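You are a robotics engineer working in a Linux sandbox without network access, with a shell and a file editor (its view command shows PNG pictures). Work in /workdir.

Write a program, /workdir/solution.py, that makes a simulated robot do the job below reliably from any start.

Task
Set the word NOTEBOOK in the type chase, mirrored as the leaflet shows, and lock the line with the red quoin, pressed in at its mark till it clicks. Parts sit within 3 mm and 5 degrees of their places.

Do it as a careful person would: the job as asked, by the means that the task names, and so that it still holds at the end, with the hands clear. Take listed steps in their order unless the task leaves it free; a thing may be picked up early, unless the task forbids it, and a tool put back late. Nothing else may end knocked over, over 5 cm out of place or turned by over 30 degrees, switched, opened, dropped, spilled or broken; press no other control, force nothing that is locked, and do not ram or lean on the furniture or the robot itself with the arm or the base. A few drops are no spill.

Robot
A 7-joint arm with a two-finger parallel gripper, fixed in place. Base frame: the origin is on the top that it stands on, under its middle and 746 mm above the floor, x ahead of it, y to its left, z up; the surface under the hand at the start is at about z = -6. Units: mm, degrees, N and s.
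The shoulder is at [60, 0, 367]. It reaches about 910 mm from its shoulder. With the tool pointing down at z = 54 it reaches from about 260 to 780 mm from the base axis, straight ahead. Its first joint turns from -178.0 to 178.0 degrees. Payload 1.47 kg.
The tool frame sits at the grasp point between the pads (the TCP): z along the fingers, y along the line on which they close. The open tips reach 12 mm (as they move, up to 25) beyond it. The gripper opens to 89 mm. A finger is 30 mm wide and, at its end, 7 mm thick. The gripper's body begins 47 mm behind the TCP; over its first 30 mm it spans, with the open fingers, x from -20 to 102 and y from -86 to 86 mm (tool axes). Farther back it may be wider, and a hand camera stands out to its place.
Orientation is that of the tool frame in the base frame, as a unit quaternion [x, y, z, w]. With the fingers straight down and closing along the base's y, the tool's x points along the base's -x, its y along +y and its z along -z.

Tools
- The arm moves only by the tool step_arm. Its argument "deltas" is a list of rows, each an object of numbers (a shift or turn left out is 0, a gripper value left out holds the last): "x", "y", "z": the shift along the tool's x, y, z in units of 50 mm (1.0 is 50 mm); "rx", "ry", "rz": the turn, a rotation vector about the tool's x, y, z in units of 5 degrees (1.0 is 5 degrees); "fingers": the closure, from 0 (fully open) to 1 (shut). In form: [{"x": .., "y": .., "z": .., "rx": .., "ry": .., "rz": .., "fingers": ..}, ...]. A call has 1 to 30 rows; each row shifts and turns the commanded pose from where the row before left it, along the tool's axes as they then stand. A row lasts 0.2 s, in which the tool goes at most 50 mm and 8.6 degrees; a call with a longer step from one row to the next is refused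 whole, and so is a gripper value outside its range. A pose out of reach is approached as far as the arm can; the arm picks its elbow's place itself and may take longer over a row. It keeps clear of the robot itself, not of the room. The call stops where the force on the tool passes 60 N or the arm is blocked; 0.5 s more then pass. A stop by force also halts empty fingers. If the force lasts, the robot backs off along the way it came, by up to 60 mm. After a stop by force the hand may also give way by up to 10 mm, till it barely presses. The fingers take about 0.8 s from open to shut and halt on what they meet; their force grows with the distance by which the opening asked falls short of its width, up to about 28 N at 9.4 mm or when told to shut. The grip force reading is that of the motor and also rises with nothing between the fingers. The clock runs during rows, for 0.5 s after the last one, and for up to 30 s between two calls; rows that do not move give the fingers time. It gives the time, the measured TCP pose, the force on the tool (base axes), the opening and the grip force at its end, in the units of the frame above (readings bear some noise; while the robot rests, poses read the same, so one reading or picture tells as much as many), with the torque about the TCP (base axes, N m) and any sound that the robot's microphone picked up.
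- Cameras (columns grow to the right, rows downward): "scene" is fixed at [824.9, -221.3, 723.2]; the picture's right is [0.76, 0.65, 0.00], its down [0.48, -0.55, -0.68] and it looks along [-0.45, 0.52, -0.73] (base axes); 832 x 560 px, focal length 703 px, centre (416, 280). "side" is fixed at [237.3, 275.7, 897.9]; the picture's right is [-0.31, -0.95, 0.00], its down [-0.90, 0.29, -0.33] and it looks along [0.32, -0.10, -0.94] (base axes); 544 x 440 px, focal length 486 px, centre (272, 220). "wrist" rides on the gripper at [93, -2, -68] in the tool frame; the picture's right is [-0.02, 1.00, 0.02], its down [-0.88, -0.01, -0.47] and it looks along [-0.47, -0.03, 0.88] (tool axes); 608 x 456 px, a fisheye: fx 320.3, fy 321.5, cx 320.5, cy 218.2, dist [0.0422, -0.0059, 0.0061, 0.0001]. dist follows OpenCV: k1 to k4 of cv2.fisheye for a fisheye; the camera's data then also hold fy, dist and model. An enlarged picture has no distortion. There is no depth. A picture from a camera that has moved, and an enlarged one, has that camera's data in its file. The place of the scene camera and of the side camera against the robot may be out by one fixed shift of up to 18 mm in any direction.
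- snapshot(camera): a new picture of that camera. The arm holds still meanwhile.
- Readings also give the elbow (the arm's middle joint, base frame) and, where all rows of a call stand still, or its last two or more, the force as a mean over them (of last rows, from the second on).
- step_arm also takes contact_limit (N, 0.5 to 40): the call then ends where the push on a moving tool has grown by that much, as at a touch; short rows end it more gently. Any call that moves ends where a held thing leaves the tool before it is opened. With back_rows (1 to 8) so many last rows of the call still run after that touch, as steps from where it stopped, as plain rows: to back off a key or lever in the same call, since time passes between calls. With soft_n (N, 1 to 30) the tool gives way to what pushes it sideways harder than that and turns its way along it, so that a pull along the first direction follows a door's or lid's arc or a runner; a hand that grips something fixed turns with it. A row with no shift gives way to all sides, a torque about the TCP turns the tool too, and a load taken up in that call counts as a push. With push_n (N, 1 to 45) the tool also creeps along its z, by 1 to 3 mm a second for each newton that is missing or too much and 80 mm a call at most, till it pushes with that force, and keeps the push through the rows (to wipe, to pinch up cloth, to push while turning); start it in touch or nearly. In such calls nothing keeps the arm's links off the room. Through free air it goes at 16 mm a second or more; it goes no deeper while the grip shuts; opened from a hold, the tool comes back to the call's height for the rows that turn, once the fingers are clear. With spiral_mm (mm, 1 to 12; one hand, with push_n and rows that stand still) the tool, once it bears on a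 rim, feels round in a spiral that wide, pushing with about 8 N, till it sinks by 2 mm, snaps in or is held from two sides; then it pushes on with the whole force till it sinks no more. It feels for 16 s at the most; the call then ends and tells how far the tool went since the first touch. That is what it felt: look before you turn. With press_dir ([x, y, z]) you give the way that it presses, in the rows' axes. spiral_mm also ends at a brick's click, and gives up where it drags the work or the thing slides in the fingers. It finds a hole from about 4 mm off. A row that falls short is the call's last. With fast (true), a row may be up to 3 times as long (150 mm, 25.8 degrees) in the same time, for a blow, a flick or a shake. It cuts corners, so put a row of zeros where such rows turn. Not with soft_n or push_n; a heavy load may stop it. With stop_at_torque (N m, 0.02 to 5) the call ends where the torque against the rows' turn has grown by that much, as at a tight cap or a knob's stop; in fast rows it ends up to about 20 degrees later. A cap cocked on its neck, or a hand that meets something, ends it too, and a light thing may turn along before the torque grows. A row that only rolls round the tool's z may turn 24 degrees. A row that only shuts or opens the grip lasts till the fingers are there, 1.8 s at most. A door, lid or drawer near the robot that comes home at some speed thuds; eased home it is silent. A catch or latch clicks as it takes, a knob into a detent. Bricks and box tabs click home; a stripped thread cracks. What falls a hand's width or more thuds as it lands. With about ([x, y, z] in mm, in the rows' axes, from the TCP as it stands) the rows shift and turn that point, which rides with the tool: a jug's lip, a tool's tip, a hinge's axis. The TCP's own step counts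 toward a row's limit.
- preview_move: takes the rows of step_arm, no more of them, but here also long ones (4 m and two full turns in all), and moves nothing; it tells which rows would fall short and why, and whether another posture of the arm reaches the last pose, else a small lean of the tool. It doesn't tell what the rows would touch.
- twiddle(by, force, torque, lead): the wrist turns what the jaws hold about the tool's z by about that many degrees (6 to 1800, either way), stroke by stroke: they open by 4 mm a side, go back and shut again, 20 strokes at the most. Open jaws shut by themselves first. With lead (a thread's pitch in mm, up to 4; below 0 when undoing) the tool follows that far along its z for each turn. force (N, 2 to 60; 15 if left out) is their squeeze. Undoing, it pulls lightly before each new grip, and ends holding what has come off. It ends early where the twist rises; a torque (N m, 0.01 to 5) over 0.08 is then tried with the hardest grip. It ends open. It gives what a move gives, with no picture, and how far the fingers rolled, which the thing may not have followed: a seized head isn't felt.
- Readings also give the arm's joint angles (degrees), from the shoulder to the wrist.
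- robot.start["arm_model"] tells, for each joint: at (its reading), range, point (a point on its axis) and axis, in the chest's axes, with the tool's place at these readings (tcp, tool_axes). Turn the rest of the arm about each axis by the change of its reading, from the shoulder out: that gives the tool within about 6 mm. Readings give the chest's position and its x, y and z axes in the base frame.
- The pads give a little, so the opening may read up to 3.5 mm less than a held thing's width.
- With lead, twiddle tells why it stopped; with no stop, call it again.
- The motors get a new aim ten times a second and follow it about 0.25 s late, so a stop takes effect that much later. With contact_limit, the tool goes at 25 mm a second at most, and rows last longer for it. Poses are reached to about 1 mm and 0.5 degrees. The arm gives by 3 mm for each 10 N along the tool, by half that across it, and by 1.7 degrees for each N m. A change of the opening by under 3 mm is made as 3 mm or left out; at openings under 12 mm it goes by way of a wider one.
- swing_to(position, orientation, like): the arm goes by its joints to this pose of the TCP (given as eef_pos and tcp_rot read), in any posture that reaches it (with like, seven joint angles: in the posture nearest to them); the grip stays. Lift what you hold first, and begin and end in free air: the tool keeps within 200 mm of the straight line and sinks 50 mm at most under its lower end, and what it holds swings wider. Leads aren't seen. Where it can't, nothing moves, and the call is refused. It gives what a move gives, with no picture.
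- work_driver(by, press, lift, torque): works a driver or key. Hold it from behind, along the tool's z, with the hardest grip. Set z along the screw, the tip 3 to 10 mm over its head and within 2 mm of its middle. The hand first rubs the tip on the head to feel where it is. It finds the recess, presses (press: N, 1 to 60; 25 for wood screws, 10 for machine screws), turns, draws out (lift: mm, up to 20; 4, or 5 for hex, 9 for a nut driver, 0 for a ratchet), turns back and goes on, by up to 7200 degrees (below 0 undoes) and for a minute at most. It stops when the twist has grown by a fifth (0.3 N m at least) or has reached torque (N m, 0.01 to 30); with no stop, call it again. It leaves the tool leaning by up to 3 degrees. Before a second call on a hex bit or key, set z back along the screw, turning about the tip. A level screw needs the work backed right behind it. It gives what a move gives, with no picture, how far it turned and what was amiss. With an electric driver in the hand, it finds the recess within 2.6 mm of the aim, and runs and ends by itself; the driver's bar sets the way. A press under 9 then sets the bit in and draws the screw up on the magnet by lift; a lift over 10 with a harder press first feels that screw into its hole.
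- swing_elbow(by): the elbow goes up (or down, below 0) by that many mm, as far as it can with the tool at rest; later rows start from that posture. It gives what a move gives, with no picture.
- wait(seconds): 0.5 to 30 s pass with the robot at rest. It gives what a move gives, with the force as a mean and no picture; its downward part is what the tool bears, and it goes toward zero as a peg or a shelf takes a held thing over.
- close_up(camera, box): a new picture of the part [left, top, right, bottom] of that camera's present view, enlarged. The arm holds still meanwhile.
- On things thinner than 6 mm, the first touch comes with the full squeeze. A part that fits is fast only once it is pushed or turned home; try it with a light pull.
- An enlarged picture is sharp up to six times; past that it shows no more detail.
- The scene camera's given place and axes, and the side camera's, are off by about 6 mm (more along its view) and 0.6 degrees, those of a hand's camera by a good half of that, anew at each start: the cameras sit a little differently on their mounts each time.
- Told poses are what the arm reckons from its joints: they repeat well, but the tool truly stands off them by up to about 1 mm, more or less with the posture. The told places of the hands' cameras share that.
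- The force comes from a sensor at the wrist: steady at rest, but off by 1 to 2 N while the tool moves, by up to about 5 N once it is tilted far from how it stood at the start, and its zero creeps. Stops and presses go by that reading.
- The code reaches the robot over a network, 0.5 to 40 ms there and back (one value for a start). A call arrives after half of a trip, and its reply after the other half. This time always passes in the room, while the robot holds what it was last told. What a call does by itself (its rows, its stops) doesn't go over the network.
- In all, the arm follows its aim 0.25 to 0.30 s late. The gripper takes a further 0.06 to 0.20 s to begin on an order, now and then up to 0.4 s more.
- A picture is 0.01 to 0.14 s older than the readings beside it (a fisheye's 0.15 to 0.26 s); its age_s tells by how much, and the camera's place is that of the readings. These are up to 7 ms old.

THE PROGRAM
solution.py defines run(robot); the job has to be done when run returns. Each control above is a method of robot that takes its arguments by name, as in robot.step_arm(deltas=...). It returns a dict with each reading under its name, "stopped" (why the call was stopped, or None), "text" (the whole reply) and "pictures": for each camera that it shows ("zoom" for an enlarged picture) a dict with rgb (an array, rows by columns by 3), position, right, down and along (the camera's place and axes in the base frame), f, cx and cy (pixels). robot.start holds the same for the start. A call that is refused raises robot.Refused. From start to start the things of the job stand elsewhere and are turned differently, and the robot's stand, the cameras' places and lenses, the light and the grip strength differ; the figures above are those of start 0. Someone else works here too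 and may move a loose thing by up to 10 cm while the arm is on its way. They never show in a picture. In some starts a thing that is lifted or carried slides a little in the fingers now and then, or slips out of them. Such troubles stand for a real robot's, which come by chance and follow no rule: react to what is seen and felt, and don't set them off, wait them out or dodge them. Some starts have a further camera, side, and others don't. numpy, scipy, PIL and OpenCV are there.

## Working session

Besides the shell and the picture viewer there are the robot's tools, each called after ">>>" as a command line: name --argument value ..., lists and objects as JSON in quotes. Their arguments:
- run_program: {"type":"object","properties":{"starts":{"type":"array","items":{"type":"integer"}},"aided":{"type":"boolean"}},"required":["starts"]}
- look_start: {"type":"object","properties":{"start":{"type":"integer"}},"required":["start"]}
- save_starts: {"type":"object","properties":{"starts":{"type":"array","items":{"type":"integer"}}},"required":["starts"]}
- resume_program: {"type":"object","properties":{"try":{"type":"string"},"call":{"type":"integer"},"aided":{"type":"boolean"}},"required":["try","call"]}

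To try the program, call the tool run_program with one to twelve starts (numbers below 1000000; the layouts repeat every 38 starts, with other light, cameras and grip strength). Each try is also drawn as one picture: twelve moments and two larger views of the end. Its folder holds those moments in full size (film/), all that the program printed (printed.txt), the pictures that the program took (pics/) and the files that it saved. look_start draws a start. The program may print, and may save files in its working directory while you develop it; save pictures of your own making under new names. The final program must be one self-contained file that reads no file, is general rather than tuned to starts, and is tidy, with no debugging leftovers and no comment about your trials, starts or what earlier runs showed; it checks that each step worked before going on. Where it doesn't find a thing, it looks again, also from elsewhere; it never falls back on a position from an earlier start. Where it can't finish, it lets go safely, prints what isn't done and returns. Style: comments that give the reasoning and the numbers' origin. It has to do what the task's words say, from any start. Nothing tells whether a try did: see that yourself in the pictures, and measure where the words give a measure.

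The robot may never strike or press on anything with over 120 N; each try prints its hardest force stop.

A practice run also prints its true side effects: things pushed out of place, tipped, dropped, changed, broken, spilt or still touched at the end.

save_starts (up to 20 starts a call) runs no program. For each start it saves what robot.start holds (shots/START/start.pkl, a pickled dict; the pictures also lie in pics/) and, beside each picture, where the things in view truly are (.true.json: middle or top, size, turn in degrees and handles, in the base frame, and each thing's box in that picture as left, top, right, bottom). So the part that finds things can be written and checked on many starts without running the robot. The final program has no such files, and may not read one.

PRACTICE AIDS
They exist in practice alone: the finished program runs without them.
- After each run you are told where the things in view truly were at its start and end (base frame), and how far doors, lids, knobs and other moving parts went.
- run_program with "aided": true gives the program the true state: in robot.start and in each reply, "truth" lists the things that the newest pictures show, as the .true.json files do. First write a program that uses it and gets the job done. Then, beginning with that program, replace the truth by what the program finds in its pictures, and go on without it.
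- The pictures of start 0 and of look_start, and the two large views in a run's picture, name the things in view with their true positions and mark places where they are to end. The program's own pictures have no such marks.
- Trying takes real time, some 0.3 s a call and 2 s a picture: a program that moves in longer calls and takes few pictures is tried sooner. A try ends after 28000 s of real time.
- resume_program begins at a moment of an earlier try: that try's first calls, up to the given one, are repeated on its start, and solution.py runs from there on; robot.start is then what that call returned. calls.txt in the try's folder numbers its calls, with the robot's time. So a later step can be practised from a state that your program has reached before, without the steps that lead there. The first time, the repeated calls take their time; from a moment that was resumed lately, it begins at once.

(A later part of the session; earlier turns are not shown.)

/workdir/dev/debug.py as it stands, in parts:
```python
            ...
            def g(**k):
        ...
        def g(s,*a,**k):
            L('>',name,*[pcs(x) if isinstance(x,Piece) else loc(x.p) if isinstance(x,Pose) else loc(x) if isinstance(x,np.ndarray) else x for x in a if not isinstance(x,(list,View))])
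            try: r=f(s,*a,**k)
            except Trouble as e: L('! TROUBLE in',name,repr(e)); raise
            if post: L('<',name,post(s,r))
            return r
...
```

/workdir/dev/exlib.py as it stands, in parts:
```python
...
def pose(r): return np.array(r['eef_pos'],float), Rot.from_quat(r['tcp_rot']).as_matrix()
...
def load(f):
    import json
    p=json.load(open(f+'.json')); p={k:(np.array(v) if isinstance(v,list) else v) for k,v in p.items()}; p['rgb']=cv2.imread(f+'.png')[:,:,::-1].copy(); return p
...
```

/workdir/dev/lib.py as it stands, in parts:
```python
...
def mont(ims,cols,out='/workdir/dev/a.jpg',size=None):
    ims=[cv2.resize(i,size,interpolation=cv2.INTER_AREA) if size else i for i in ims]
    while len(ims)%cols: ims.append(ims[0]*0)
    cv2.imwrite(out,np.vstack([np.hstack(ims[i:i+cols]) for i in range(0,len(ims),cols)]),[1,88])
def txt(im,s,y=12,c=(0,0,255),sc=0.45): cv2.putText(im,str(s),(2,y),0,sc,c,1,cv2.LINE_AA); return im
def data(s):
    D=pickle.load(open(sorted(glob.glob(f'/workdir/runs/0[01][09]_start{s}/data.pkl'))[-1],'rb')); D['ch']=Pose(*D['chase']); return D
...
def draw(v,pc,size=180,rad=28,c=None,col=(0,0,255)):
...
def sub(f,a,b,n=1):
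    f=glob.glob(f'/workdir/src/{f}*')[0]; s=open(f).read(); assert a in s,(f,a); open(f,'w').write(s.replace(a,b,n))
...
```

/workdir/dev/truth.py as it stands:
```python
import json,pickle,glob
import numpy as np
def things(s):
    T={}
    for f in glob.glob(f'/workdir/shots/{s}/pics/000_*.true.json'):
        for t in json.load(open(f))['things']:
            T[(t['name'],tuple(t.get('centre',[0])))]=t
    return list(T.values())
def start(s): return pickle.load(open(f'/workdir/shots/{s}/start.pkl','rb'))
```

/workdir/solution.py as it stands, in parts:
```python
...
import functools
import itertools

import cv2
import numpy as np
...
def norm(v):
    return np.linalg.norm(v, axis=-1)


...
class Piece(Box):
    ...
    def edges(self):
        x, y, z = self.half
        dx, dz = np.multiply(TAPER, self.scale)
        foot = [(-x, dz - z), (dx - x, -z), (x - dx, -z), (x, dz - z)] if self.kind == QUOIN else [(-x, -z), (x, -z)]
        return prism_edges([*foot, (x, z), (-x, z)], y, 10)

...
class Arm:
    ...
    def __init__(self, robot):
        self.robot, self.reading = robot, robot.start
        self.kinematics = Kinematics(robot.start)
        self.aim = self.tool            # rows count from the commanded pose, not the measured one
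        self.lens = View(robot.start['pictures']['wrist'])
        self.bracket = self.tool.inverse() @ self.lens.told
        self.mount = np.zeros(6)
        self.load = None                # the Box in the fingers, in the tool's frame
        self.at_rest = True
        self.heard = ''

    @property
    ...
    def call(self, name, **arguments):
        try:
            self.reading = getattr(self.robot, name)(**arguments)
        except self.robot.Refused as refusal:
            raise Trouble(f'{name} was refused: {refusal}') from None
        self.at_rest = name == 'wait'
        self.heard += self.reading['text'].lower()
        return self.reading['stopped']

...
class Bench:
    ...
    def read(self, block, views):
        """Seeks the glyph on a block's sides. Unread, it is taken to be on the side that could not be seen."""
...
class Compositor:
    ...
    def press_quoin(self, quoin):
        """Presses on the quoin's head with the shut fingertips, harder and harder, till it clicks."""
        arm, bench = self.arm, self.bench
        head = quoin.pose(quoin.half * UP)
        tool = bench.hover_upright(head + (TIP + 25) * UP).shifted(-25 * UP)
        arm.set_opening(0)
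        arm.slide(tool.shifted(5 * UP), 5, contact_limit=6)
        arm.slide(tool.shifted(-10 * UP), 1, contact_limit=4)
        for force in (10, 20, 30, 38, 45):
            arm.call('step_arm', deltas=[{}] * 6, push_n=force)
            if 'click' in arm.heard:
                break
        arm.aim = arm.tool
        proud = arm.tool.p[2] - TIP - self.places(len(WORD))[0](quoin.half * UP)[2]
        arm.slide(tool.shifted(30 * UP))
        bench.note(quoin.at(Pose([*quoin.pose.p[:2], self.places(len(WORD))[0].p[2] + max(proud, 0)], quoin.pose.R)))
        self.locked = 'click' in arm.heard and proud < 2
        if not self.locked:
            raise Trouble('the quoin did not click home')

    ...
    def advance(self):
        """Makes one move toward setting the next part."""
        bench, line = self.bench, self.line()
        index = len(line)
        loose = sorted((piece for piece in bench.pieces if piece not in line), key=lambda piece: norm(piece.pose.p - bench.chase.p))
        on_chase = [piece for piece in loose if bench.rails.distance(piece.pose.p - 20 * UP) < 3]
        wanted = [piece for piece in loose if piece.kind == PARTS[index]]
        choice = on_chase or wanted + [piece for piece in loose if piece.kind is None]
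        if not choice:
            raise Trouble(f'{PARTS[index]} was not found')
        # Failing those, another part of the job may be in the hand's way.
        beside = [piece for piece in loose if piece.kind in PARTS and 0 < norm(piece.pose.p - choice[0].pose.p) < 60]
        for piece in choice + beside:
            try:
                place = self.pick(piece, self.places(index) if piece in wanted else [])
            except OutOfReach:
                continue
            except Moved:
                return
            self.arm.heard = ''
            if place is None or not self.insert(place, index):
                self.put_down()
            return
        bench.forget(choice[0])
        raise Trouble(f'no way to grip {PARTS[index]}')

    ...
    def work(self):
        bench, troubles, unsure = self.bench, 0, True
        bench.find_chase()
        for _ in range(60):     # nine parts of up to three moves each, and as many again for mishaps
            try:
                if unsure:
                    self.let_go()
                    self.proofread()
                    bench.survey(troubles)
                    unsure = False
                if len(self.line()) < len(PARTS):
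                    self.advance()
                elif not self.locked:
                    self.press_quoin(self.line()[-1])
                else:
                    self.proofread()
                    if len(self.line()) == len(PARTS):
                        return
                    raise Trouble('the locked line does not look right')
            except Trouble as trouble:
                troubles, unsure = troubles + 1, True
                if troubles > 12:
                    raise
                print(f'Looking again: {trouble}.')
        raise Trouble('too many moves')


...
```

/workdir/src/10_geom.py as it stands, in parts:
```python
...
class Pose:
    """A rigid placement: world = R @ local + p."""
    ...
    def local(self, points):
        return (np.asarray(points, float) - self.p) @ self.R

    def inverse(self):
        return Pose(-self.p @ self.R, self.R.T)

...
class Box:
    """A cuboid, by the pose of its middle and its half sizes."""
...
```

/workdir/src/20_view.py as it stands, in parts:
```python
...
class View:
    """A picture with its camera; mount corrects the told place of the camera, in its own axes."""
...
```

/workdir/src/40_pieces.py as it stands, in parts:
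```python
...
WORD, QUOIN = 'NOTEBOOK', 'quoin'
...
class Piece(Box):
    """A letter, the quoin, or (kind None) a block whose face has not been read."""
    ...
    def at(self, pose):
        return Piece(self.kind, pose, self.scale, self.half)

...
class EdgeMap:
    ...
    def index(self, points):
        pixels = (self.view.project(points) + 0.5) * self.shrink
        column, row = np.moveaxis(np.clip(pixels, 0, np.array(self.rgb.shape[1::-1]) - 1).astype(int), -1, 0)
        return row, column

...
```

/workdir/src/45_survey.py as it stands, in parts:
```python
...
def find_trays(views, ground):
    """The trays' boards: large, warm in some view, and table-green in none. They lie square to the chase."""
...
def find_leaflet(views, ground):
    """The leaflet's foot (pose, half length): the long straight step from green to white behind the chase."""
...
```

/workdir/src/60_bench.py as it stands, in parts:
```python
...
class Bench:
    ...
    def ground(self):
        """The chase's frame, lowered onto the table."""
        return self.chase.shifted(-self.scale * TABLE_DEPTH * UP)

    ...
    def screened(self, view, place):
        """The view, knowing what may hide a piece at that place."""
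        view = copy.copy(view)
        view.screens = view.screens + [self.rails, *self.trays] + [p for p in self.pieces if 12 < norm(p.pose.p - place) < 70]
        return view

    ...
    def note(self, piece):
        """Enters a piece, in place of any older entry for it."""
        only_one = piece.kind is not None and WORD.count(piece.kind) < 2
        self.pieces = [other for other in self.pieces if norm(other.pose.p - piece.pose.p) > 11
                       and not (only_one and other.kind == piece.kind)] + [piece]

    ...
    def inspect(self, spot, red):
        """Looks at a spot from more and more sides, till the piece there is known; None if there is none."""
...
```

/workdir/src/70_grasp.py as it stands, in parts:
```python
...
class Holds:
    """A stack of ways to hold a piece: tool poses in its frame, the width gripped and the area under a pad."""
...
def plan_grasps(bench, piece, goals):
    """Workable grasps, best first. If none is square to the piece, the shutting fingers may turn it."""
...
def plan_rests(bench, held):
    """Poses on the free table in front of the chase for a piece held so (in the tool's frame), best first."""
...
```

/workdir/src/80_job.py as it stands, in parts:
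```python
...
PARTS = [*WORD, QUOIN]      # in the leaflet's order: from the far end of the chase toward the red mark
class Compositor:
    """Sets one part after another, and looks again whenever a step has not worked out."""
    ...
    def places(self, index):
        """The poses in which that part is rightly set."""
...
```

```bash
cd /workdir/dev && cat >> lib.py <<'E'
class Fake:
    class Refused(Exception): pass
    def __init__(s,st): s.start=st
def truth_piece(t,sc):
    k=QUOIN if 'quoin' in t['name'] else t['name'][7].upper()
    return k,t
E
cat > t9.py <<'E'
from lib import *
import cProfile
s=33
D=data(s); cal=pickle.load(open('cal.pkl','rb'))[s]; sc=cal[1]
c=Compositor(Fake(start(s))); b=c.bench; b.chase=Pose(*cal[0]); b.scale=sc; c.arm.mount=cal[2]
V=[View(p,cal[2]) for t,p in D['views'] if t=='survey']
b.trays,b.foot=find_trays(V,b.ground),find_leaflet(V,b.ground)
for i,t in enumerate(D['truth']):
    W=[View(p,cal[2]) for tt,p in D['views'] if tt==i]
    if len(W)<2: continue
    it=iter(W); b.look_from=lambda sp,*a: [b.screened(v,sp) for v in itertools.islice(it,1)]
    t0=time.process_time(); p=b.inspect(np.array(t['centre'])+[3,3,0],'quoin' in t['name']); print(t['name'],p and p.kind,round(time.process_time()-t0,1)); b.note(p)
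for p in b.pieces:
    if p.kind in PARTS:
        t0=time.process_time(); G=plan_grasps(b,p,c.places(PARTS.index(p.kind))); g=G[0]; h=g.hold.inverse()
        print(p.kind,len(G),round(g.cost,2),bool(g.goal),h.p,Holds(p,g.hold.p[None],g.hold.R[None]).area,round(g.opening,1),round(np.degrees(np.arccos(min(1,-(g.piece.pose.R@g.hold.R)[2,2])))),round(time.process_time()-t0,1),end=' ')
        t0=time.process_time(); R=plan_rests(b,p.at(h)); print(len(R),b.ground.local(R[0].p),R[0].R[2],round(time.process_time()-t0,1))
E
/usr/bin/time -f %MkB python t9.py 2>&1 || python t9.py
```

```text
bash: line 128: /usr/bin/time: No such file or directory
letter n type N 0.6
letter o type O 2.2
letter t type T 0.4
letter e type E 0.4
letter b type B 1.6
letter o type O 0.2
letter o type O 0.6
letter k type K 1.5
locking quoin quoin 0.5
letter a type A 0.6
N 132 0.72 True [-0.   0.  28.4] [114.91] 32.7 0 3.4 36 [  20.   -110.     11.04] [0. 0. 1.] 0.0
O 18 3.74 False [-6.  -0.  28.4] [95.35] 32.7 0 1.1 36 [  20.  -110.     9.5] [-1.  0.  0.] 0.0
T 23 1.36 True [-9.   0.  29.9] [71.56] 32.7 20 2.4 36 [  20.   -110.     11.04] [0. 0. 1.] 0.0
E 91 0.89 True [ 0.    0.   27.65] [102.64] 32.7 0 2.3 36 [  20.   -110.     11.04] [0. 0. 1.] 0.0
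B 25 3.29 False [-3.   0.  22.4] [214.52] 32.7 0 1.1 36 [  20.   -110.      8.26] [1. 0. 0.] 0.0
O 59 0.82 True [-5.    0.   29.15] [109.63] 32.7 5 2.8 36 [  20.   -110.     11.04] [0. 0. 1.] 0.0
O 78 1.12 True [13.    0.   27.65] [76.78] 32.7 0 2.2 36 [  20.   -110.     11.04] [0. 0. 1.] 0.1
K 30 3.31 False [ 9.   0.  20.9] [222.36] 29.2 0 1.3 36 [  20.   -110.     10.83] [ 0. -1.  0.] 0.0
quoin 54 1.28 True [-3.   0.  32.9] [101.29] 32.3 55 1.7 56 [  60.   -160.     18.48] [0. 0. 1.] 0.0
```

>>> run_program --starts '[0]'

```text
start 0: the program ran to its end; ended at 994 s after 808 calls; force stops 0; side effects: none; picture: runs/011_start0/film.png
truly, at the start (base frame, mm): letter n type middle [479.0, 286.0, 6.0], turned 69.0 degrees; letter o type middle [545.0, 275.0, 6.0], turned 60.0 degrees; letter t type middle [716.0, 198.0, 16.0], turned -84.0 degrees; letter e type middle [203.0, 208.0, 16.0], turned -5.0 degrees; letter b type middle [283.0, 337.0, 6.0], turned 158.0 degrees; letter o type middle [669.0, 330.0, 6.0], turned 16.0 degrees; letter o type middle [552.0, 213.0, 17.0], turned -168.0 degrees; letter k type middle [229.0, 168.0, 16.0], turned -106.0 degrees; locking quoin middle [393.0, 320.0, 3.0], turned -171.0 degrees; letter l type middle [298.0, 199.0, 15.0], turned -5.0 degrees; letter d type middle [304.0, 262.0, 16.0], turned -5.0 degrees; letter a type middle [209.0, 271.0, 15.0], turned -5.0 degrees; letter p type middle [679.0, 163.0, 16.0], turned -5.0 degrees; leaflet middle [506.0, 480.0, 119.0], turned -5.0 degrees
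truly, at the end (base frame, mm): letter n type middle [535.0, 178.0, 29.0], turned -5.0 degrees; letter o type middle [451.0, 186.0, 29.0], turned -5.0 degrees; letter t type middle [499.0, 181.0, 29.0], turned -5.0 degrees; letter e type middle [484.0, 183.0, 29.0], turned -5.0 degrees; letter b type middle [468.0, 184.0, 29.0], turned -5.0 degrees; letter o type middle [431.0, 188.0, 29.0], turned -5.0 degrees; letter o type middle [516.0, 180.0, 29.0], turned 175.0 degrees; letter k type middle [413.0, 189.0, 29.0], turned -5.0 degrees; locking quoin middle [394.0, 191.0, 36.0], turned 175.0 degrees; letter l type middle [298.0, 199.0, 15.0], turned -5.0 degrees; letter d type middle [304.0, 262.0, 16.0], turned -5.0 degrees; letter a type middle [209.0, 271.0, 15.0], turned -5.0 degrees; letter p type middle [679.0, 163.0, 16.0], turned -5.0 degrees; leaflet middle [506.0, 480.0, 119.0], turned -5.0 degrees
Looking again: the fingers did not shut squarely on the piece.
Looking again: the quoin did not click home.
Looking again: the quoin did not click home.
Looking again: the quoin did not click home.
Looking again: the quoin did not click home.
Looking again: the quoin did not click home.
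Looking again: the quoin did not click home.
Looking again: the quoin did not click home.
Looking again: the quoin did not click home.
Looking again: the quoin did not click home.
Looking again: the quoin did not click home.
Looking again: the quoin did not click home.
Not done: the quoin did not click home.
```

```bash
cd /workdir/runs/011_start0 && grep -n "^<\|^!" log.txt | head -20 | cut -c1-260; awk '/^> pick/{n++} n==1||n==2' log.txt | cut -c1-200; grep -B14 -m1 "TROUBLE in pick" log.txt | cut -c1-200;  awk '/^> pick quoin/{n++} n>=1' log.txt | head -48 | cut -c1-220
```

```text
29:< find_chase (array([464.6, 184.6,  28.3]), np.float64(-5.36), np.float64(1.0359), array([ 3.1, -2.6, -0. , -0.1,  0.1, -0.1]))
65:< inspect quoin at [-84.  128.  -25.9] yaw 32.6 tilt 90
74:< inspect B at [-194.7  134.8  -23.1] yaw 162.9 tilt 0
83:< inspect N at [  4.8 102.7 -22.8] yaw 74.3 tilt 0
92:< inspect O at [190.5 163.4 -22.9] yaw 21.4 tilt 0
101:< inspect O at [ 72.   97.1 -23. ] yaw 65.3 tilt 0
110:< inspect O at [ 85.   36.2 -12.6] yaw 17.2 tilt 0
119:< inspect E at [-263.    -1.7  -12.9] yaw 0.6 tilt 0
128:< inspect K at [-232.5  -38.3  -13. ] yaw -100.3 tilt 0
137:< inspect L at [-166.8   -1.9  -14.4] yaw 0.3 tilt 0
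146:< inspect A at [-262.7   62.2  -15.1] yaw 0.2 tilt 0
155:< inspect D at [-166.9   62.4  -13.3] yaw 0.3 tilt 0
164:< inspect T at [249.2  37.1 -13.1] yaw -78.5 tilt 0
173:< inspect P at [215.1  -1.9 -12.5] yaw 0.0 tilt 0
174:< survey (['quoin', 'B', 'N', 'O', 'O', 'O', 'E', 'K', 'L', 'A', 'D', 'T', 'P'], [(array([410.6, 320.4, -20.8]), array([16., 16., 13.])), (array([412.7, 358.8, -20.8]), array([16., 16., 13.])), (array([435.3, 334.4, -20.8]), array([16., 16., 13.])), (array
186:! TROUBLE in pick Trouble('the fingers did not shut squarely on the piece')
223:< inspect N at [ 71.9 141.4 -22.9] yaw 73.3 tilt 0
224:< survey (['quoin', 'B', 'O', 'O', 'O', 'E', 'K', 'L', 'A', 'D', 'T', 'P', 'N'], [(array([395.4, 320.1, -20.8]), array([16., 16., 13.])), (array([214.5,  30. , -31. ]), array([81. , 70.5,  7.8])), (array([-213.7,   30. ,  -31. ]), array([80.2, 70.5,  7.8])
508:! TROUBLE in press_quoin Trouble('the quoin did not click home')
548:< survey (['L', 'A', 'D', 'P', 'N', 'O', 'T', 'E', 'B', 'O', 'O', 'K', 'quoin'], [(array([214.5,  30. , -31. ]), array([81. , 70.5,  7.8])), (array([-213.7,   30. ,  -31. ]), array([80.2, 70.5,  7.8]))], (array([ 12. , 208. , -33.8]), np.float64(202.5)))
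> pick N at [  4.8 102.7 -22.8] yaw 74.3 tilt 0
= plan 131 cost 0.59 direct piece in tool [ 0.   0.  27.6] area [130.4] open 32.9 lean 0 skew 0 cpu 2.8
  #130 swing t159 [  5.  102.5  54.8] F[0.1 0.2 0.4] o19.5 g0.1    [ 33.  31.   1. 120.  -1.  29. -34.]
  #132 step_ t160 [  5.  102.5  54.7] F[0.  0.  0.5] o32.5 g0.2    
  #133 wait t161 [  5.  102.5  54.7] F[ 0.2 -0.1  0.5] o32.5 g0.0    
  #134 pic
= again 134 0.94 N at [  4.6 102.4 -23.3] yaw 73.9 tilt 0 d [-0.2 -0.4 -0.5]
  #135 step_ t162 [  4.8 102.1  42.3] F[-0.1  0.1  0.6] o32.8 g0.0    
  #136 step_ t164 [  5.3 103.1   4.9] F[0.  0.  0.3] o32.5 g0.0 {'contact_limit': 6}   
  #137 step_ t165 [  4.6 102.2   4.8] F[ 0.  -0.2  0.3] o0.0 g22.9    
  #138 step_ t166 [  4.6 102.2   4.8] F[ 0.1 -0.2  0.4] o32.8 g0.0    
! TROUBLE in pick Trouble('the fingers did not shut squarely on the piece')
> let_go
  #139 step_ t168 [  4.6 102.4  54.4] F[-0.   0.1  0.2] o32.8 g0.0    
> proofread
> survey 1
  #140 swing t170 [182.1  79.3 292.2] F[-0.2  0.1  0. ] o32.8 g0.0    [ 23.  27.  -1.  85.   3.  59. -16.]
  #141 wait t171 [182.1  79.2 292.1] F[-0.2 -0.   0. ] o32.8 g0.0    
  #142 pic
  #143 swing t173 [165.3 -91.6 292.1] F[-0.4  0.1  0.2] o32.8 g0.0    [  8.  12.  -1. 107.   2.  52.  -5.]
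  #144 wait t174 [165.1 -91.5 292.1] F[-0.4 -0.   0.1] o32.8 g0.2    
  #145 pic
  #146 swing t176 [-64.3 -91.  292. ] F[-0.3  0.1  0.1] o32.8 g0.0    [ 17. -32.   0. 150.  -1.  52.   6.]
  #147 wait t177 [-64.5 -90.9 291.8] F[-0.4 -0.   0.1] o32.8 g0.0    
  #148 pic
  #149 swing t180 [-206.9 -130.1  292.4] F[0.1 0.  0.1] o32.8 g0.0    [ 12. -65.  -1. 164.   9.  78. -74.]
  #150 wait t181 [-207.  -130.1  292.4] F[ 0.2  0.  -0.1] o32.8 g0.1    
  #151 pic
  #152 swing t183 [-173.2   75.3  292.8] F[0.2 0.1 0. ] o32.8 g0.2    [ 44. -23.   0. 142.  11.  57. -69.]
  #153 wait t184 [-173.2   75.2  292.7] F[0.2 0.  0. ] o32.8 g0.1    
  #154 pic
  #155 swing t186 [ 14.7  48.5 292.3] F[-0.1  0.2 -0.3] o32.8 g0.1    [ 26.  -1.  -1. 120.  10.  56. -64.]
  #156 wait t187 [ 13.3  48.6 292.8] F[ 0.1  0.  -0.1] o32.8 g0.0    
  #157 pic
  #158 swing t190 [-166.6 -416.4  240. ] F[ 0.1 -0.2  0.3] o32.8 g0.1    [-43. -28.  -2. 153.  -4.  59. -79.]
  #159 wait t191 [-166.6 -416.5  240. ] F[ 0.  -0.1  0.3] o32.8 g0.1    
  #160 pic
  #161 swing t193 [-128.   -71.3  231.4] F[ 0.2 -0.2  0.1] o32.8 g0.2    [ 24. -25.   0. 151.   2.  59. -85.]
  #162 wait t194 [-127.8  -71.3  231.6] F[ 0.1 -0.2  0.2] o32.8 g0.1    
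  #163 pic
> inspect [ 73.  140.  -20.8] False
  #164 swing t198 [79.5 56.4 75.3] F[-0.   0.1  0. ] o32.8 g0.1    [ 24.  33.  -1. 112.  14.  36.   5.]
  #165 wait t199 [79.5 56.4 75.3] F[-0.   0.1  0.1] o32.8 g0.1    
  #166 pic
  #167 swing t200 [  2.5 164.9  83.5] F[-0.3 -0.1  0.5] o32.8 g0.0    [ 41.  36.   0. 104.  -7.  46. -17.]
  #168 wait t201 [  2.7 164.9  83.5] F[-0.3 -0.1  0.4] o32.8 g0.1    
  #169 pic
= fit 5 2 0.89 N at [ 71.9 141.4 -22.9] yaw 73.4 tilt 0
< inspect N at [ 71.9 141.4 -22.9] yaw 73.3 tilt 0
< survey (['quoin', 'B', 'O', 'O', 'O', 'E', 'K', 'L', 'A', 'D', 'T', 'P', 'N'], [(array([395.4, 320.1, -20.8]), array([16., 16., 13.])), (array([214.5,  30. , -31. ]), array([81. , 70.5,  7.8])), (ar
> pick N at [ 71.9 141.4 -22.9] yaw 73.3 tilt 0
= plan 110 cost 0.59 direct piece in tool [ 0.   0.  27.6] area [130.4] open 32.9 lean 0 skew 0 cpu 2.8
  #170 swing t206 [ 71.4 142.   54.7] F[-0.1 -0.   0.3] o32.8 g0.1    [ 32.  42.   1. 100.  -1.  38. -34.]
  #172 step_ t207 [ 71.4 141.9  54.7] F[-0.2 -0.1  0.4] o32.8 g0.0    
  #173 wait t208 [ 71.4 141.9  54.7] F[-0.2 -0.1  0.3] o32.8 g0.0    
  #174 pic
= again 174 0.95 N at [ 71.7 141.1 -23.4] yaw 73.2 tilt 0 d [-0.2 -0.3 -0.5]
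  #175 step_ t209 [ 71.5 141.6  42.5] F[-0.   0.2  0.1] o32.8 g0.0    
  #176 step_ t211 [ 71.6 141.6   4.7] F[-0.2  0.1  0.3] o32.8 g0.0 {'contact_limit': 6}   
  #177 step_ t213 [ 72.  141.    4.9] F[-0.3 -0.   0.5] o22.0 g28.0    
  #178 step_ t215 [ 71.5 141.   67.6] F[-0.2  0.1 -0.6] o22.0 g27.6    
> insert [70.4 -0.  -0.3] 0
  #179 swing t217 [69.9 -0.1 69.6] F[ 0.1  0.1 -0.5] o22.0 g28.2    [ 21.  29.   0. 120.  -0.  31.  26.]
  #180 wait t218 [69.9  0.1 69.2] F[-0.1  0.1 -0.7] o22.0 g27.5    
  #181 pic
= again 181 0.74 N at [69.   0.  40.6] yaw 0.3 tilt 0 d [-0.8 -0.1 -1. ]
= load [-0.8  0.  28.6] shift [-0.8  0.   1. ] turn 0.5
  #183 step_ t219 [68.9 -0.5 56.7] F[-0.2 -0.1 -0.5] o22.0 g27.6    
  #184 step_ t220 [68.4 -0.2 43.2] F[ 0.  -0.1 -0.7] o22.0 g28.2 {'contact_limit': 8}   
  #185 step_ t224 [68.6  0.  27.8] F[-0.2 -0.1  2. ] o22.0 g27.7 {'contact_limit': 6}   
  #186 wait t225 [68.5 -0.1 27.8] F[0.6 0.3 2.4] o22.0 g28.3    
  #187 step_ t227 [71.   0.  28.1] F[-2.6  0.4 -0.7] o22.0 g27.9 {'contact_limit': 4}   
  #188 step_ t228 [72.2 -0.1 29.1] F[-0.1 -0.   0.3] o27.2 g0.1    
  #189 step_ t229 [72.5 -0.1 79. ] F[-0.1 -0.1  0.2] o27.2 g0.0    
  #190 wait t230 [72.5 -0.1 78.6] F[0.  0.  0.3] o27.2 g0.0    
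  #191 pic
= again 191 0.83 N at [70.2 -0.2 -0.2] yaw 0.1 tilt 1 d [-0.2 -0.2  0. ]
= fit 4 2 0.94 P at [215.1  -2.  -12.5] yaw 0.2 tilt 0
< inspect P at [215.1  -1.9 -12.5] yaw 0.0 tilt 0
< survey (['quoin', 'B', 'N', 'O', 'O', 'O', 'E', 'K', 'L', 'A', 'D', 'T', 'P'], [(array([410.6, 320.4, -20.8]), array([16., 16., 13.])), (array([412.7, 358.8, -20.8]), array([16., 16., 13.])), (array
> pick N at [  4.8 102.7 -22.8] yaw 74.3 tilt 0
= plan 131 cost 0.59 direct piece in tool [ 0.   0.  27.6] area [130.4] open 32.9 lean 0 skew 0 cpu 2.8
  #130 swing t159 [  5.  102.5  54.8] F[0.1 0.2 0.4] o19.5 g0.1    [ 33.  31.   1. 120.  -1.  29. -34.]
  #132 step_ t160 [  5.  102.5  54.7] F[0.  0.  0.5] o32.5 g0.2    
  #133 wait t161 [  5.  102.5  54.7] F[ 0.2 -0.1  0.5] o32.5 g0.0    
  #134 pic
= again 134 0.94 N at [  4.6 102.4 -23.3] yaw 73.9 tilt 0 d [-0.2 -0.4 -0.5]
  #135 step_ t162 [  4.8 102.1  42.3] F[-0.1  0.1  0.6] o32.8 g0.0    
  #136 step_ t164 [  5.3 103.1   4.9] F[0.  0.  0.3] o32.5 g0.0 {'contact_limit': 6}   
  #137 step_ t165 [  4.6 102.2   4.8] F[ 0.  -0.2  0.3] o0.0 g22.9    
  #138 step_ t166 [  4.6 102.2   4.8] F[ 0.1 -0.2  0.4] o32.8 g0.0    
! TROUBLE in pick Trouble('the fingers did not shut squarely on the piece')
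> pick quoin at [-84.  128.  -25.9] yaw 32.6 tilt 90
= plan 49 cost 1.34 direct piece in tool [-6.   0.  32.1] area [102.2] open 32.4 lean 60 skew 0 cpu 1.7
  #366 swing t457 [-18.1  85.6  81.3] F[ 0.9 -0.7 -0.3] o27.2 g0.1    [ 29.  41.   1.  95.  10.  72. -62.]
  #367 swing t460 [-59.8 134.   45.7] F[ 1.9 -1.6 -1. ] o27.2 g0.1    [  31.   78.    1.   44.   20.  114. -159.]
  #369 step_ t461 [-59.9 133.8  45.5] F[ 2.  -1.6 -1.1] o32.0 g0.2    
  #370 wait t462 [-59.9 133.9  45.5] F[ 1.9 -1.5 -1.1] o32.0 g0.0    
  #371 pic
= again 371 0.97 quoin at [-84.3 127.9 -26.1] yaw 14.5 tilt 90 d [-0.3 -0.1 -0.2]
  #372 step_ t462 [-60.9 134.2  32.9] F[ 1.8 -1.4 -0.9] o32.0 g0.0    
  #373 step_ t465 [-60.6 134.1  -4.3] F[ 2.1 -1.6 -1. ] o32.0 g0.0 {'contact_limit': 6}   
  #374 step_ t466 [-60.6 134.1  -4.4] F[ 2.  -1.5 -1. ] o21.5 g27.3    
  #375 step_ t468 [-60.4 133.7  58.2] F[ 2.  -1.6 -1.4] o21.5 g27.8    
> insert [-70.1   0.    7.3] 8
  #376 swing t469 [-60.2 133.4 131.8] F[ 1.8 -1.5 -0.4] o21.5 g28.1    [  29.   65.    4.   53.   19.  117. -157.]
  #377 swing t470 [ 50.6   5.2 131.1] F[ 0.2 -1.  -0.2] o21.5 g27.7    [  32.   45.    1.   83.  -22.   89. -122.]
  #378 swing t472 [ 90.4 -10.1 131.6] F[-1.  -0.3  0. ] o21.5 g28.1    [ 33.  26.  -0. 119. -62.  52. -82.]
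  #379 swing t474 [-90.    0.1 131.8] F[-1.1  0.1  0. ] o21.5 g28.3    [ 31.  -4.   1. 158. -84.  18. -62.]
  #380 swing t476 [-91.4  -0.2  74. ] F[-1.1  0.2  0.1] o21.5 g27.9    [  31.   10.    2.  152. -108.   19.  -37.]
  #381 wait t477 [-91.3  -0.1  74. ] F[-1.2  0.3 -0.1] o21.5 g28.5    
  #382 pic
= again 382 1.0 quoin at [-68.9  -0.5  49.1] yaw 0.1 tilt 1 d [ 1.  -0.4 -0.1]
= load [-6.9 -0.  32.7] shift [-0.9 -0.   0.6] turn 1.0
  #384 step_ t478 [-92.8  -0.1  60.4] F[-1.3  0.2 -0.1] o21.5 g28.2    
  #385 step_ t480 [-92.6  -0.   46.5] F[-1.   0.2  0. ] o21.5 g28.4 {'contact_limit': 8}   
  #386 step_ t483 [-92.4   0.3  32.7] F[-1.4  0.3  1.4] o21.5 g27.9 {'contact_limit': 6} stopped in row 14: the force on the tool changed by as much as was asked; the commanded pose now lies on the row's line, as far alo
  #387 wait t484 [-92.4   0.1  32.8] F[0.3 1.7 0.3] o21.5 g27.7    
  #388 step_ t485 [-92.9  -0.6  32.3] F[-1.3  0.4  0.2] o26.5 g0.1    
  #389 step_ t487 [-93.6  -0.4  81.9] F[-1.2  0.2  0.1] o26.5 g0.0    
  #390 wait t488 [-93.5  -0.3  81.7] F[-1.2  0.2  0.1] o26.5 g0.0    
  #391 pic
= again 391 0.98 quoin at [-70.5  -0.2   8.2] yaw 0.3 tilt 0 d [-0.4 -0.2 -0. ]
> press_quoin quoin at [-70.5  -0.2   8.2] yaw 0.3 tilt 0
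  #392 swing t491 [-70.7   0.2  77.4] F[-0.2  0.4  0.7] o26.5 g0.1    [ 27.  12.   2. 147.  -2.  22.  36.]
  #393 step_ t492 [-70.6   0.2  77.5] F[-0.3  0.4  0.6] o0.0 g22.6    
  #394 step_ t494 [-70.1  -0.4  57.6] F[-0.1 -0.   0.7] o0.0 g22.4 {'contact_limit': 6}   
  #395 step_ t496 [-69.9  -0.2  51.7] F[-0.3  0.3  0.7] o0.0 g22.0 {'contact_limit': 4} stopped in row 9: the force on the tool changed by as much as was asked; the commanded pose now lies on the row's line, as far along
  #396 step_ t498 [-70.1   0.2  50.4] F[-2.4 -0.8 10.2] o0.0 g22.2 {'push_n': 10}  ['heard: snap'] 
  #397 step_ t499 [-69.9   0.2  50.4] F[-5.  -2.9 18.5] o0.0 g21.8 {'push_n': 20}   
  #398 step_ t501 [-69.8   0.3  50.3] F[-9.3 -5.7 31.5] o0.0 g22.1 {'push_n': 30}   
  #399 step_ t503 [-69.8   0.3  50.3] F[-11.9  -7.4  39.6] o0.0 g22.0 {'push_n': 38}   
  #400 step_ t505 [-69.8   0.3  50.3] F[-13.4  -8.7  45. ] o0.0 g21.7 {'push_n': 45}   
  #401 step_ t506 [-71.8  -1.4  65.1] F[-0.2  0.4  0.4] o0.0 g22.3    
! TROUBLE in press_quoin Trouble('the quoin did not click home')
> let_go
> proofread
  #402 swing t507 [-71.9   8.5 142.6] F[-0.7  0.5  0.2] o0.0 g22.6    [ 30.  -4.   2. 156.   6.  16.  62.]
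  #403 wait t508 [-71.5   8.6 142.6] F[-0.8  0.5  0.3] o0.0 g22.3    
  #404 pic
```

```bash
cd /workdir/dev && cat >> lib.py <<'E'
def rund(tag): return sorted(glob.glob(f'/workdir/runs/*{tag}'))[-1]
def load(tag):
    D=pickle.load(open(rund(tag)+'/data.pkl','rb')); D['ch']=Pose(*D['chase']); return D
def pic(D,n): return View(dict(D['pics'][n],rgb=cv2.imdecode(D['pics'][n]['rgb'],1)),D['mount'])
def unpk(p): return p and Piece(p[0],Pose(p[1],p[2]),p[3],p[4])
def evview(D,e):
    v=pic(D,e[0]); v.screens=[Box(Pose(a,b),c) for a,b,c in e[7]]; return v
E
cat > ev.py <<'E'
from lib import *
ims=[]; thr=float(sys.argv[1])
for tag in sys.argv[2:]:
    D=load(tag)
    for e in D['ev']:
        if e[3]<thr: ims.append(txt(draw(pic(D,e[0]),unpk(e[2] or e[1]),200,26),f'{tag[-6:]} #{e[0]} {e[1][0]} {e[3]:.2f}'))
print(len(ims)); mont(ims[:32],min(8,len(ims)))
E
python ev.py 1.1 011_start0; cd ../runs/011_start0; head -520 log.txt | grep -A9 "^= load" | grep -v "pic\|wait\|^--" | cut -c1-110 | awk 'NR%7!=2 && NR%7!=3' | head -70; ls film
```

```text
130
= load [-0.8  0.  28.6] shift [-0.8  0.   1. ] turn 0.5
  #185 step_ t224 [68.6  0.  27.8] F[-0.2 -0.1  2. ] o22.0 g27.7 {'contact_limit': 6}   
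  #187 step_ t227 [71.   0.  28.1] F[-2.6  0.4 -0.7] o22.0 g27.9 {'contact_limit': 4}   
  #188 step_ t228 [72.2 -0.1 29.1] F[-0.1 -0.   0.3] o27.2 g0.1    
  #189 step_ t229 [72.5 -0.1 79. ] F[-0.1 -0.1  0.2] o27.2 g0.0    
= load [ 9.3  0.  21.4] shift [-0.7  0.   1.2] turn 0.6
  #207 step_ t250 [   0.7 -100.3   -2.2] F[0.1 0.  0.4] o19.2 g27.7 {'contact_limit': 3} stopped in row 7: the
  #208 step_ t251 [   0.1 -100.9   -2. ] F[-0.2 -0.   0.1] o30.5 g0.0    
  #209 step_ t253 [  -0.3 -100.4   48.1] F[-0.   0.3  0.2] o30.5 g0.0    
= again 211 0.95 O at [   0.5 -109.7  -23.3] yaw -0.1 tilt 0 d [ 0.5  0.3 -0.6]
= load [ 7.1 -0.  28.1] shift [-0.9 -0.   0.5] turn 0.1
  #227 step_ t274 [42.4  0.4 27.3] F[-0.   0.4  2.3] o22.0 g28.0 {'contact_limit': 6}   
  #229 step_ t278 [44.2  0.1 27.5] F[-2.8  0.1  2.3] o22.0 g27.5 {'contact_limit': 4}   
  #230 step_ t278 [45.7  0.3 27.2] F[-0.2  0.1  0.3] o27.2 g0.1    
  #231 step_ t280 [46.   0.3 77.7] F[-0.1  0.1  0.1] o27.2 g0.0    
= load [ 9.  0. 29.] shift [-1.   0.   1.3] turn 0.0
  #249 step_ t302 [22.3  0.1 27.4] F[-0.1  0.2  0.4] o22.0 g27.8 {'contact_limit': 6}   
  #251 step_ t305 [25.1  0.1 27.7] F[-1.1  0.5  0.2] o22.0 g27.9 {'contact_limit': 4} stopped in row 6: the fo
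  #252 step_ t306 [25.3  0.1 27.8] F[-0.2  0.1  0.4] o27.2 g0.1    
  #253 step_ t307 [25.4  0.2 78.2] F[-0.1 -0.   0.2] o27.2 g0.1    
= load [ 9.   0.  27.8] shift [-1.   0.   0.9] turn 0.0
  #271 step_ t328 [ 8.   0.3 27. ] F[-0.1 -0.   2.3] o22.0 g27.8 {'contact_limit': 6}   
  #273 step_ t331 [ 9.5 -0.  27. ] F[-0.5  0.7  0.6] o22.0 g27.9 {'contact_limit': 4} stopped in row 7: the fo
  #274 step_ t332 [ 9.5 -0.  27. ] F[-0.1  0.1  0.6] o27.2 g0.1    
  #275 step_ t334 [ 9.4 -0.1 76.7] F[-0.   0.4  0.6] o27.2 g0.0    
= load [ 8.7  0.  28.9] shift [-0.3  0.   1.2] turn 0.4
  #293 step_ t359 [-8.1  0.1 27.6] F[0.2 0.1 0.4] o22.0 g27.3 {'contact_limit': 6}   
  #295 step_ t362 [-5.3  0.2 28.1] F[-2.9  0.1 -0.2] o22.0 g27.8 {'contact_limit': 4}   
  #296 step_ t363 [-3.4 -0.  28. ] F[-0.   0.3  0.5] o27.2 g0.0    
  #297 step_ t364 [-3.9  0.1 78.3] F[-0.1  0.1  0.4] o27.2 g0.0    
= load [ 7.6 -0.  28.5] shift [-0.4 -0.   0.9] turn 0.1
  #315 step_ t387 [-24.6  -0.1  27.7] F[-0.   0.3  1.4] o22.0 g27.8 {'contact_limit': 6}   
  #317 step_ t390 [-22.5  -0.1  28. ] F[-3.2  1.4  0. ] o22.0 g28.7 {'contact_limit': 4}   
  #318 step_ t392 [-20.1  -0.3  28.2] F[-0.   0.1  0.5] o27.2 g0.0    
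  #319 step_ t393 [-20.3  -0.1  78.1] F[-0.2  0.2  0.4] o27.2 g0.2    
= load [ 7.3 -0.  28.2] shift [-0.7 -0.   0.5] turn 0.5
  #337 step_ t416 [-43.1   0.3  27.2] F[-0.2  0.1  0.9] o22.0 g27.5 {'contact_limit': 6}   
  #339 step_ t419 [-41.4  -0.2  27.2] F[-1.7  0.3  0. ] o22.0 g27.6 {'contact_limit': 4} stopped in row 6: the
  #340 step_ t420 [-41.4  -0.2  27.1] F[-0.2 -0.   0.4] o27.2 g0.0    
  #341 step_ t422 [-41.9  -0.4  77.7] F[-0.2  0.2  0.4] o27.2 g0.0    
= load [ 8.   0.  28.5] shift [-1.   0.   0.9] turn 0.3
  #359 step_ t446 [-62.5   0.7  27.5] F[-0.   0.4  0.9] o22.0 g28.2 {'contact_limit': 6}   
  #361 step_ t449 [-61.1   0.   27.3] F[-0.9  0.6  0.5] o22.0 g27.9 {'contact_limit': 4} stopped in row 6: the
  #362 step_ t450 [-61.    0.   27.3] F[-0.1  0.1  0.6] o27.2 g0.1    
  #363 step_ t452 [-61.1  -0.2  77.2] F[-0.2  0.1  0.3] o27.2 g0.1    
= load [-6.9 -0.  32.7] shift [-0.9 -0.   0.6] turn 1.0
  #386 step_ t483 [-92.4   0.3  32.7] F[-1.4  0.3  1.4] o21.5 g27.9 {'contact_limit': 6} stopped in row 14: th
  #388 step_ t485 [-92.9  -0.6  32.3] F[-1.3  0.4  0.2] o26.5 g0.1    
  #389 step_ t487 [-93.6  -0.4  81.9] F[-1.2  0.2  0.1] o26.5 g0.0    
= again 391 0.98 quoin at [-70.5  -0.2   8.2] yaw 0.3 tilt 0 d [-0.4 -0.2 -0. ]
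00_0s.png
01_41s.png
02_81s.png
03_118s.png
04_168s.png
05_236s.png
06_329s.png
07_460s.png
08_631s.png
09_739s.png
10_865s.png
11_994s.png
```

View /workdir/dev/a.jpg

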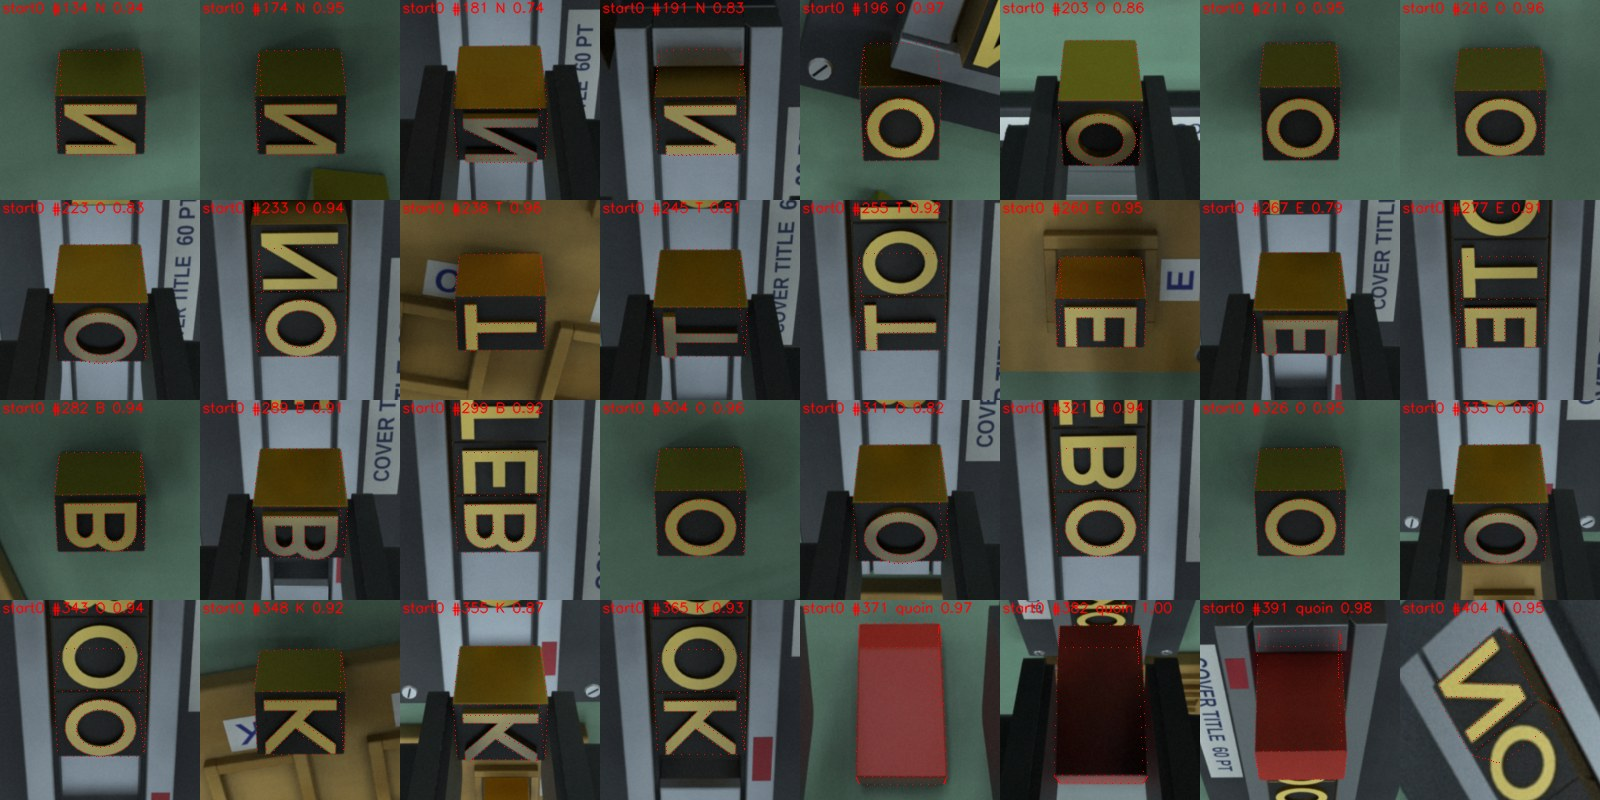

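```bash
cd /workdir/dev && python - <<'E'
from lib import *
sub('40',"        x, y, z = self.half\n","        x, y, z = self.half - [0.09, 0.09, 0]       # bevelled edges show that much inside the true size\n")
sub('50',"        self.heard = ''\n","        self.clicked = False\n")
sub('50',"""        self.heard += self.reading['text'].lower()
""","""        self.clicked |= bool(re.search(r'heard:.*(click|snap)', self.reading['text']))
""")
sub('00',"import itertools\n","import itertools\nimport re\n")
sub('80',"'click' in arm.heard","arm.clicked",2)
sub('80',"self.arm.heard = ''","self.arm.clicked = False")
sub('80',"if troubles > 12:","if troubles > 5:")
E
cat > ../build.sh <<'E'
cd /workdir && cat src/*.py dev/debug.py > solution.py && python -c "import solution" && rm -rf __pycache__
E
cat > sm.py <<'E'
from lib import *
import re
for tag in sys.argv[1:]:
  for d in sorted(glob.glob(f'/workdir/runs/{tag}*')):
    t=open(d+'/log.txt').read()
    plans=re.findall(r'> pick (\w+).*tilt (\d+)\n= plan \d+ cost ([\d.]+) (\w).*area \[([\d.]+)\] open \S+ lean (\d+) skew (\d+)',t)
    F=max(norm(np.array(f.split(),float)) for f in re.findall(r' F\[([^\]]*)\]',t))
    ag=[float(a) for a in re.findall(r'= again \d+ (\S+)',t)]
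    sh=[(round(norm(np.array(a.split(),float)),1),float(b)) for a,b in re.findall(r'shift \[([^\]]*)\] turn (\S+)',t)]
    print(d[14:],t.strip().split('\n')[-1],'Fmax %.0f'%F,'minfit',sorted(ag)[:2],'slips',[f'{a}/{b}' for a,b in sh if a>1.5 or b>2],'|',' '.join(f"{k[0]}{'' if ti=='0' else '_'+ti}{'>' if g=='d' else '.'}{le if int(le)>25 else ''}{'s'+sk if sk!='0' else ''}" for k,ti,c,g,a,le,sk in plans),re.findall(r"(\S+)\s+(?:stopped[^\[]*)?\['heard: ([^']*)",t),'REF',t.count('REFUSED'))
E
sh ../build.sh
```

```text
(no output)
```

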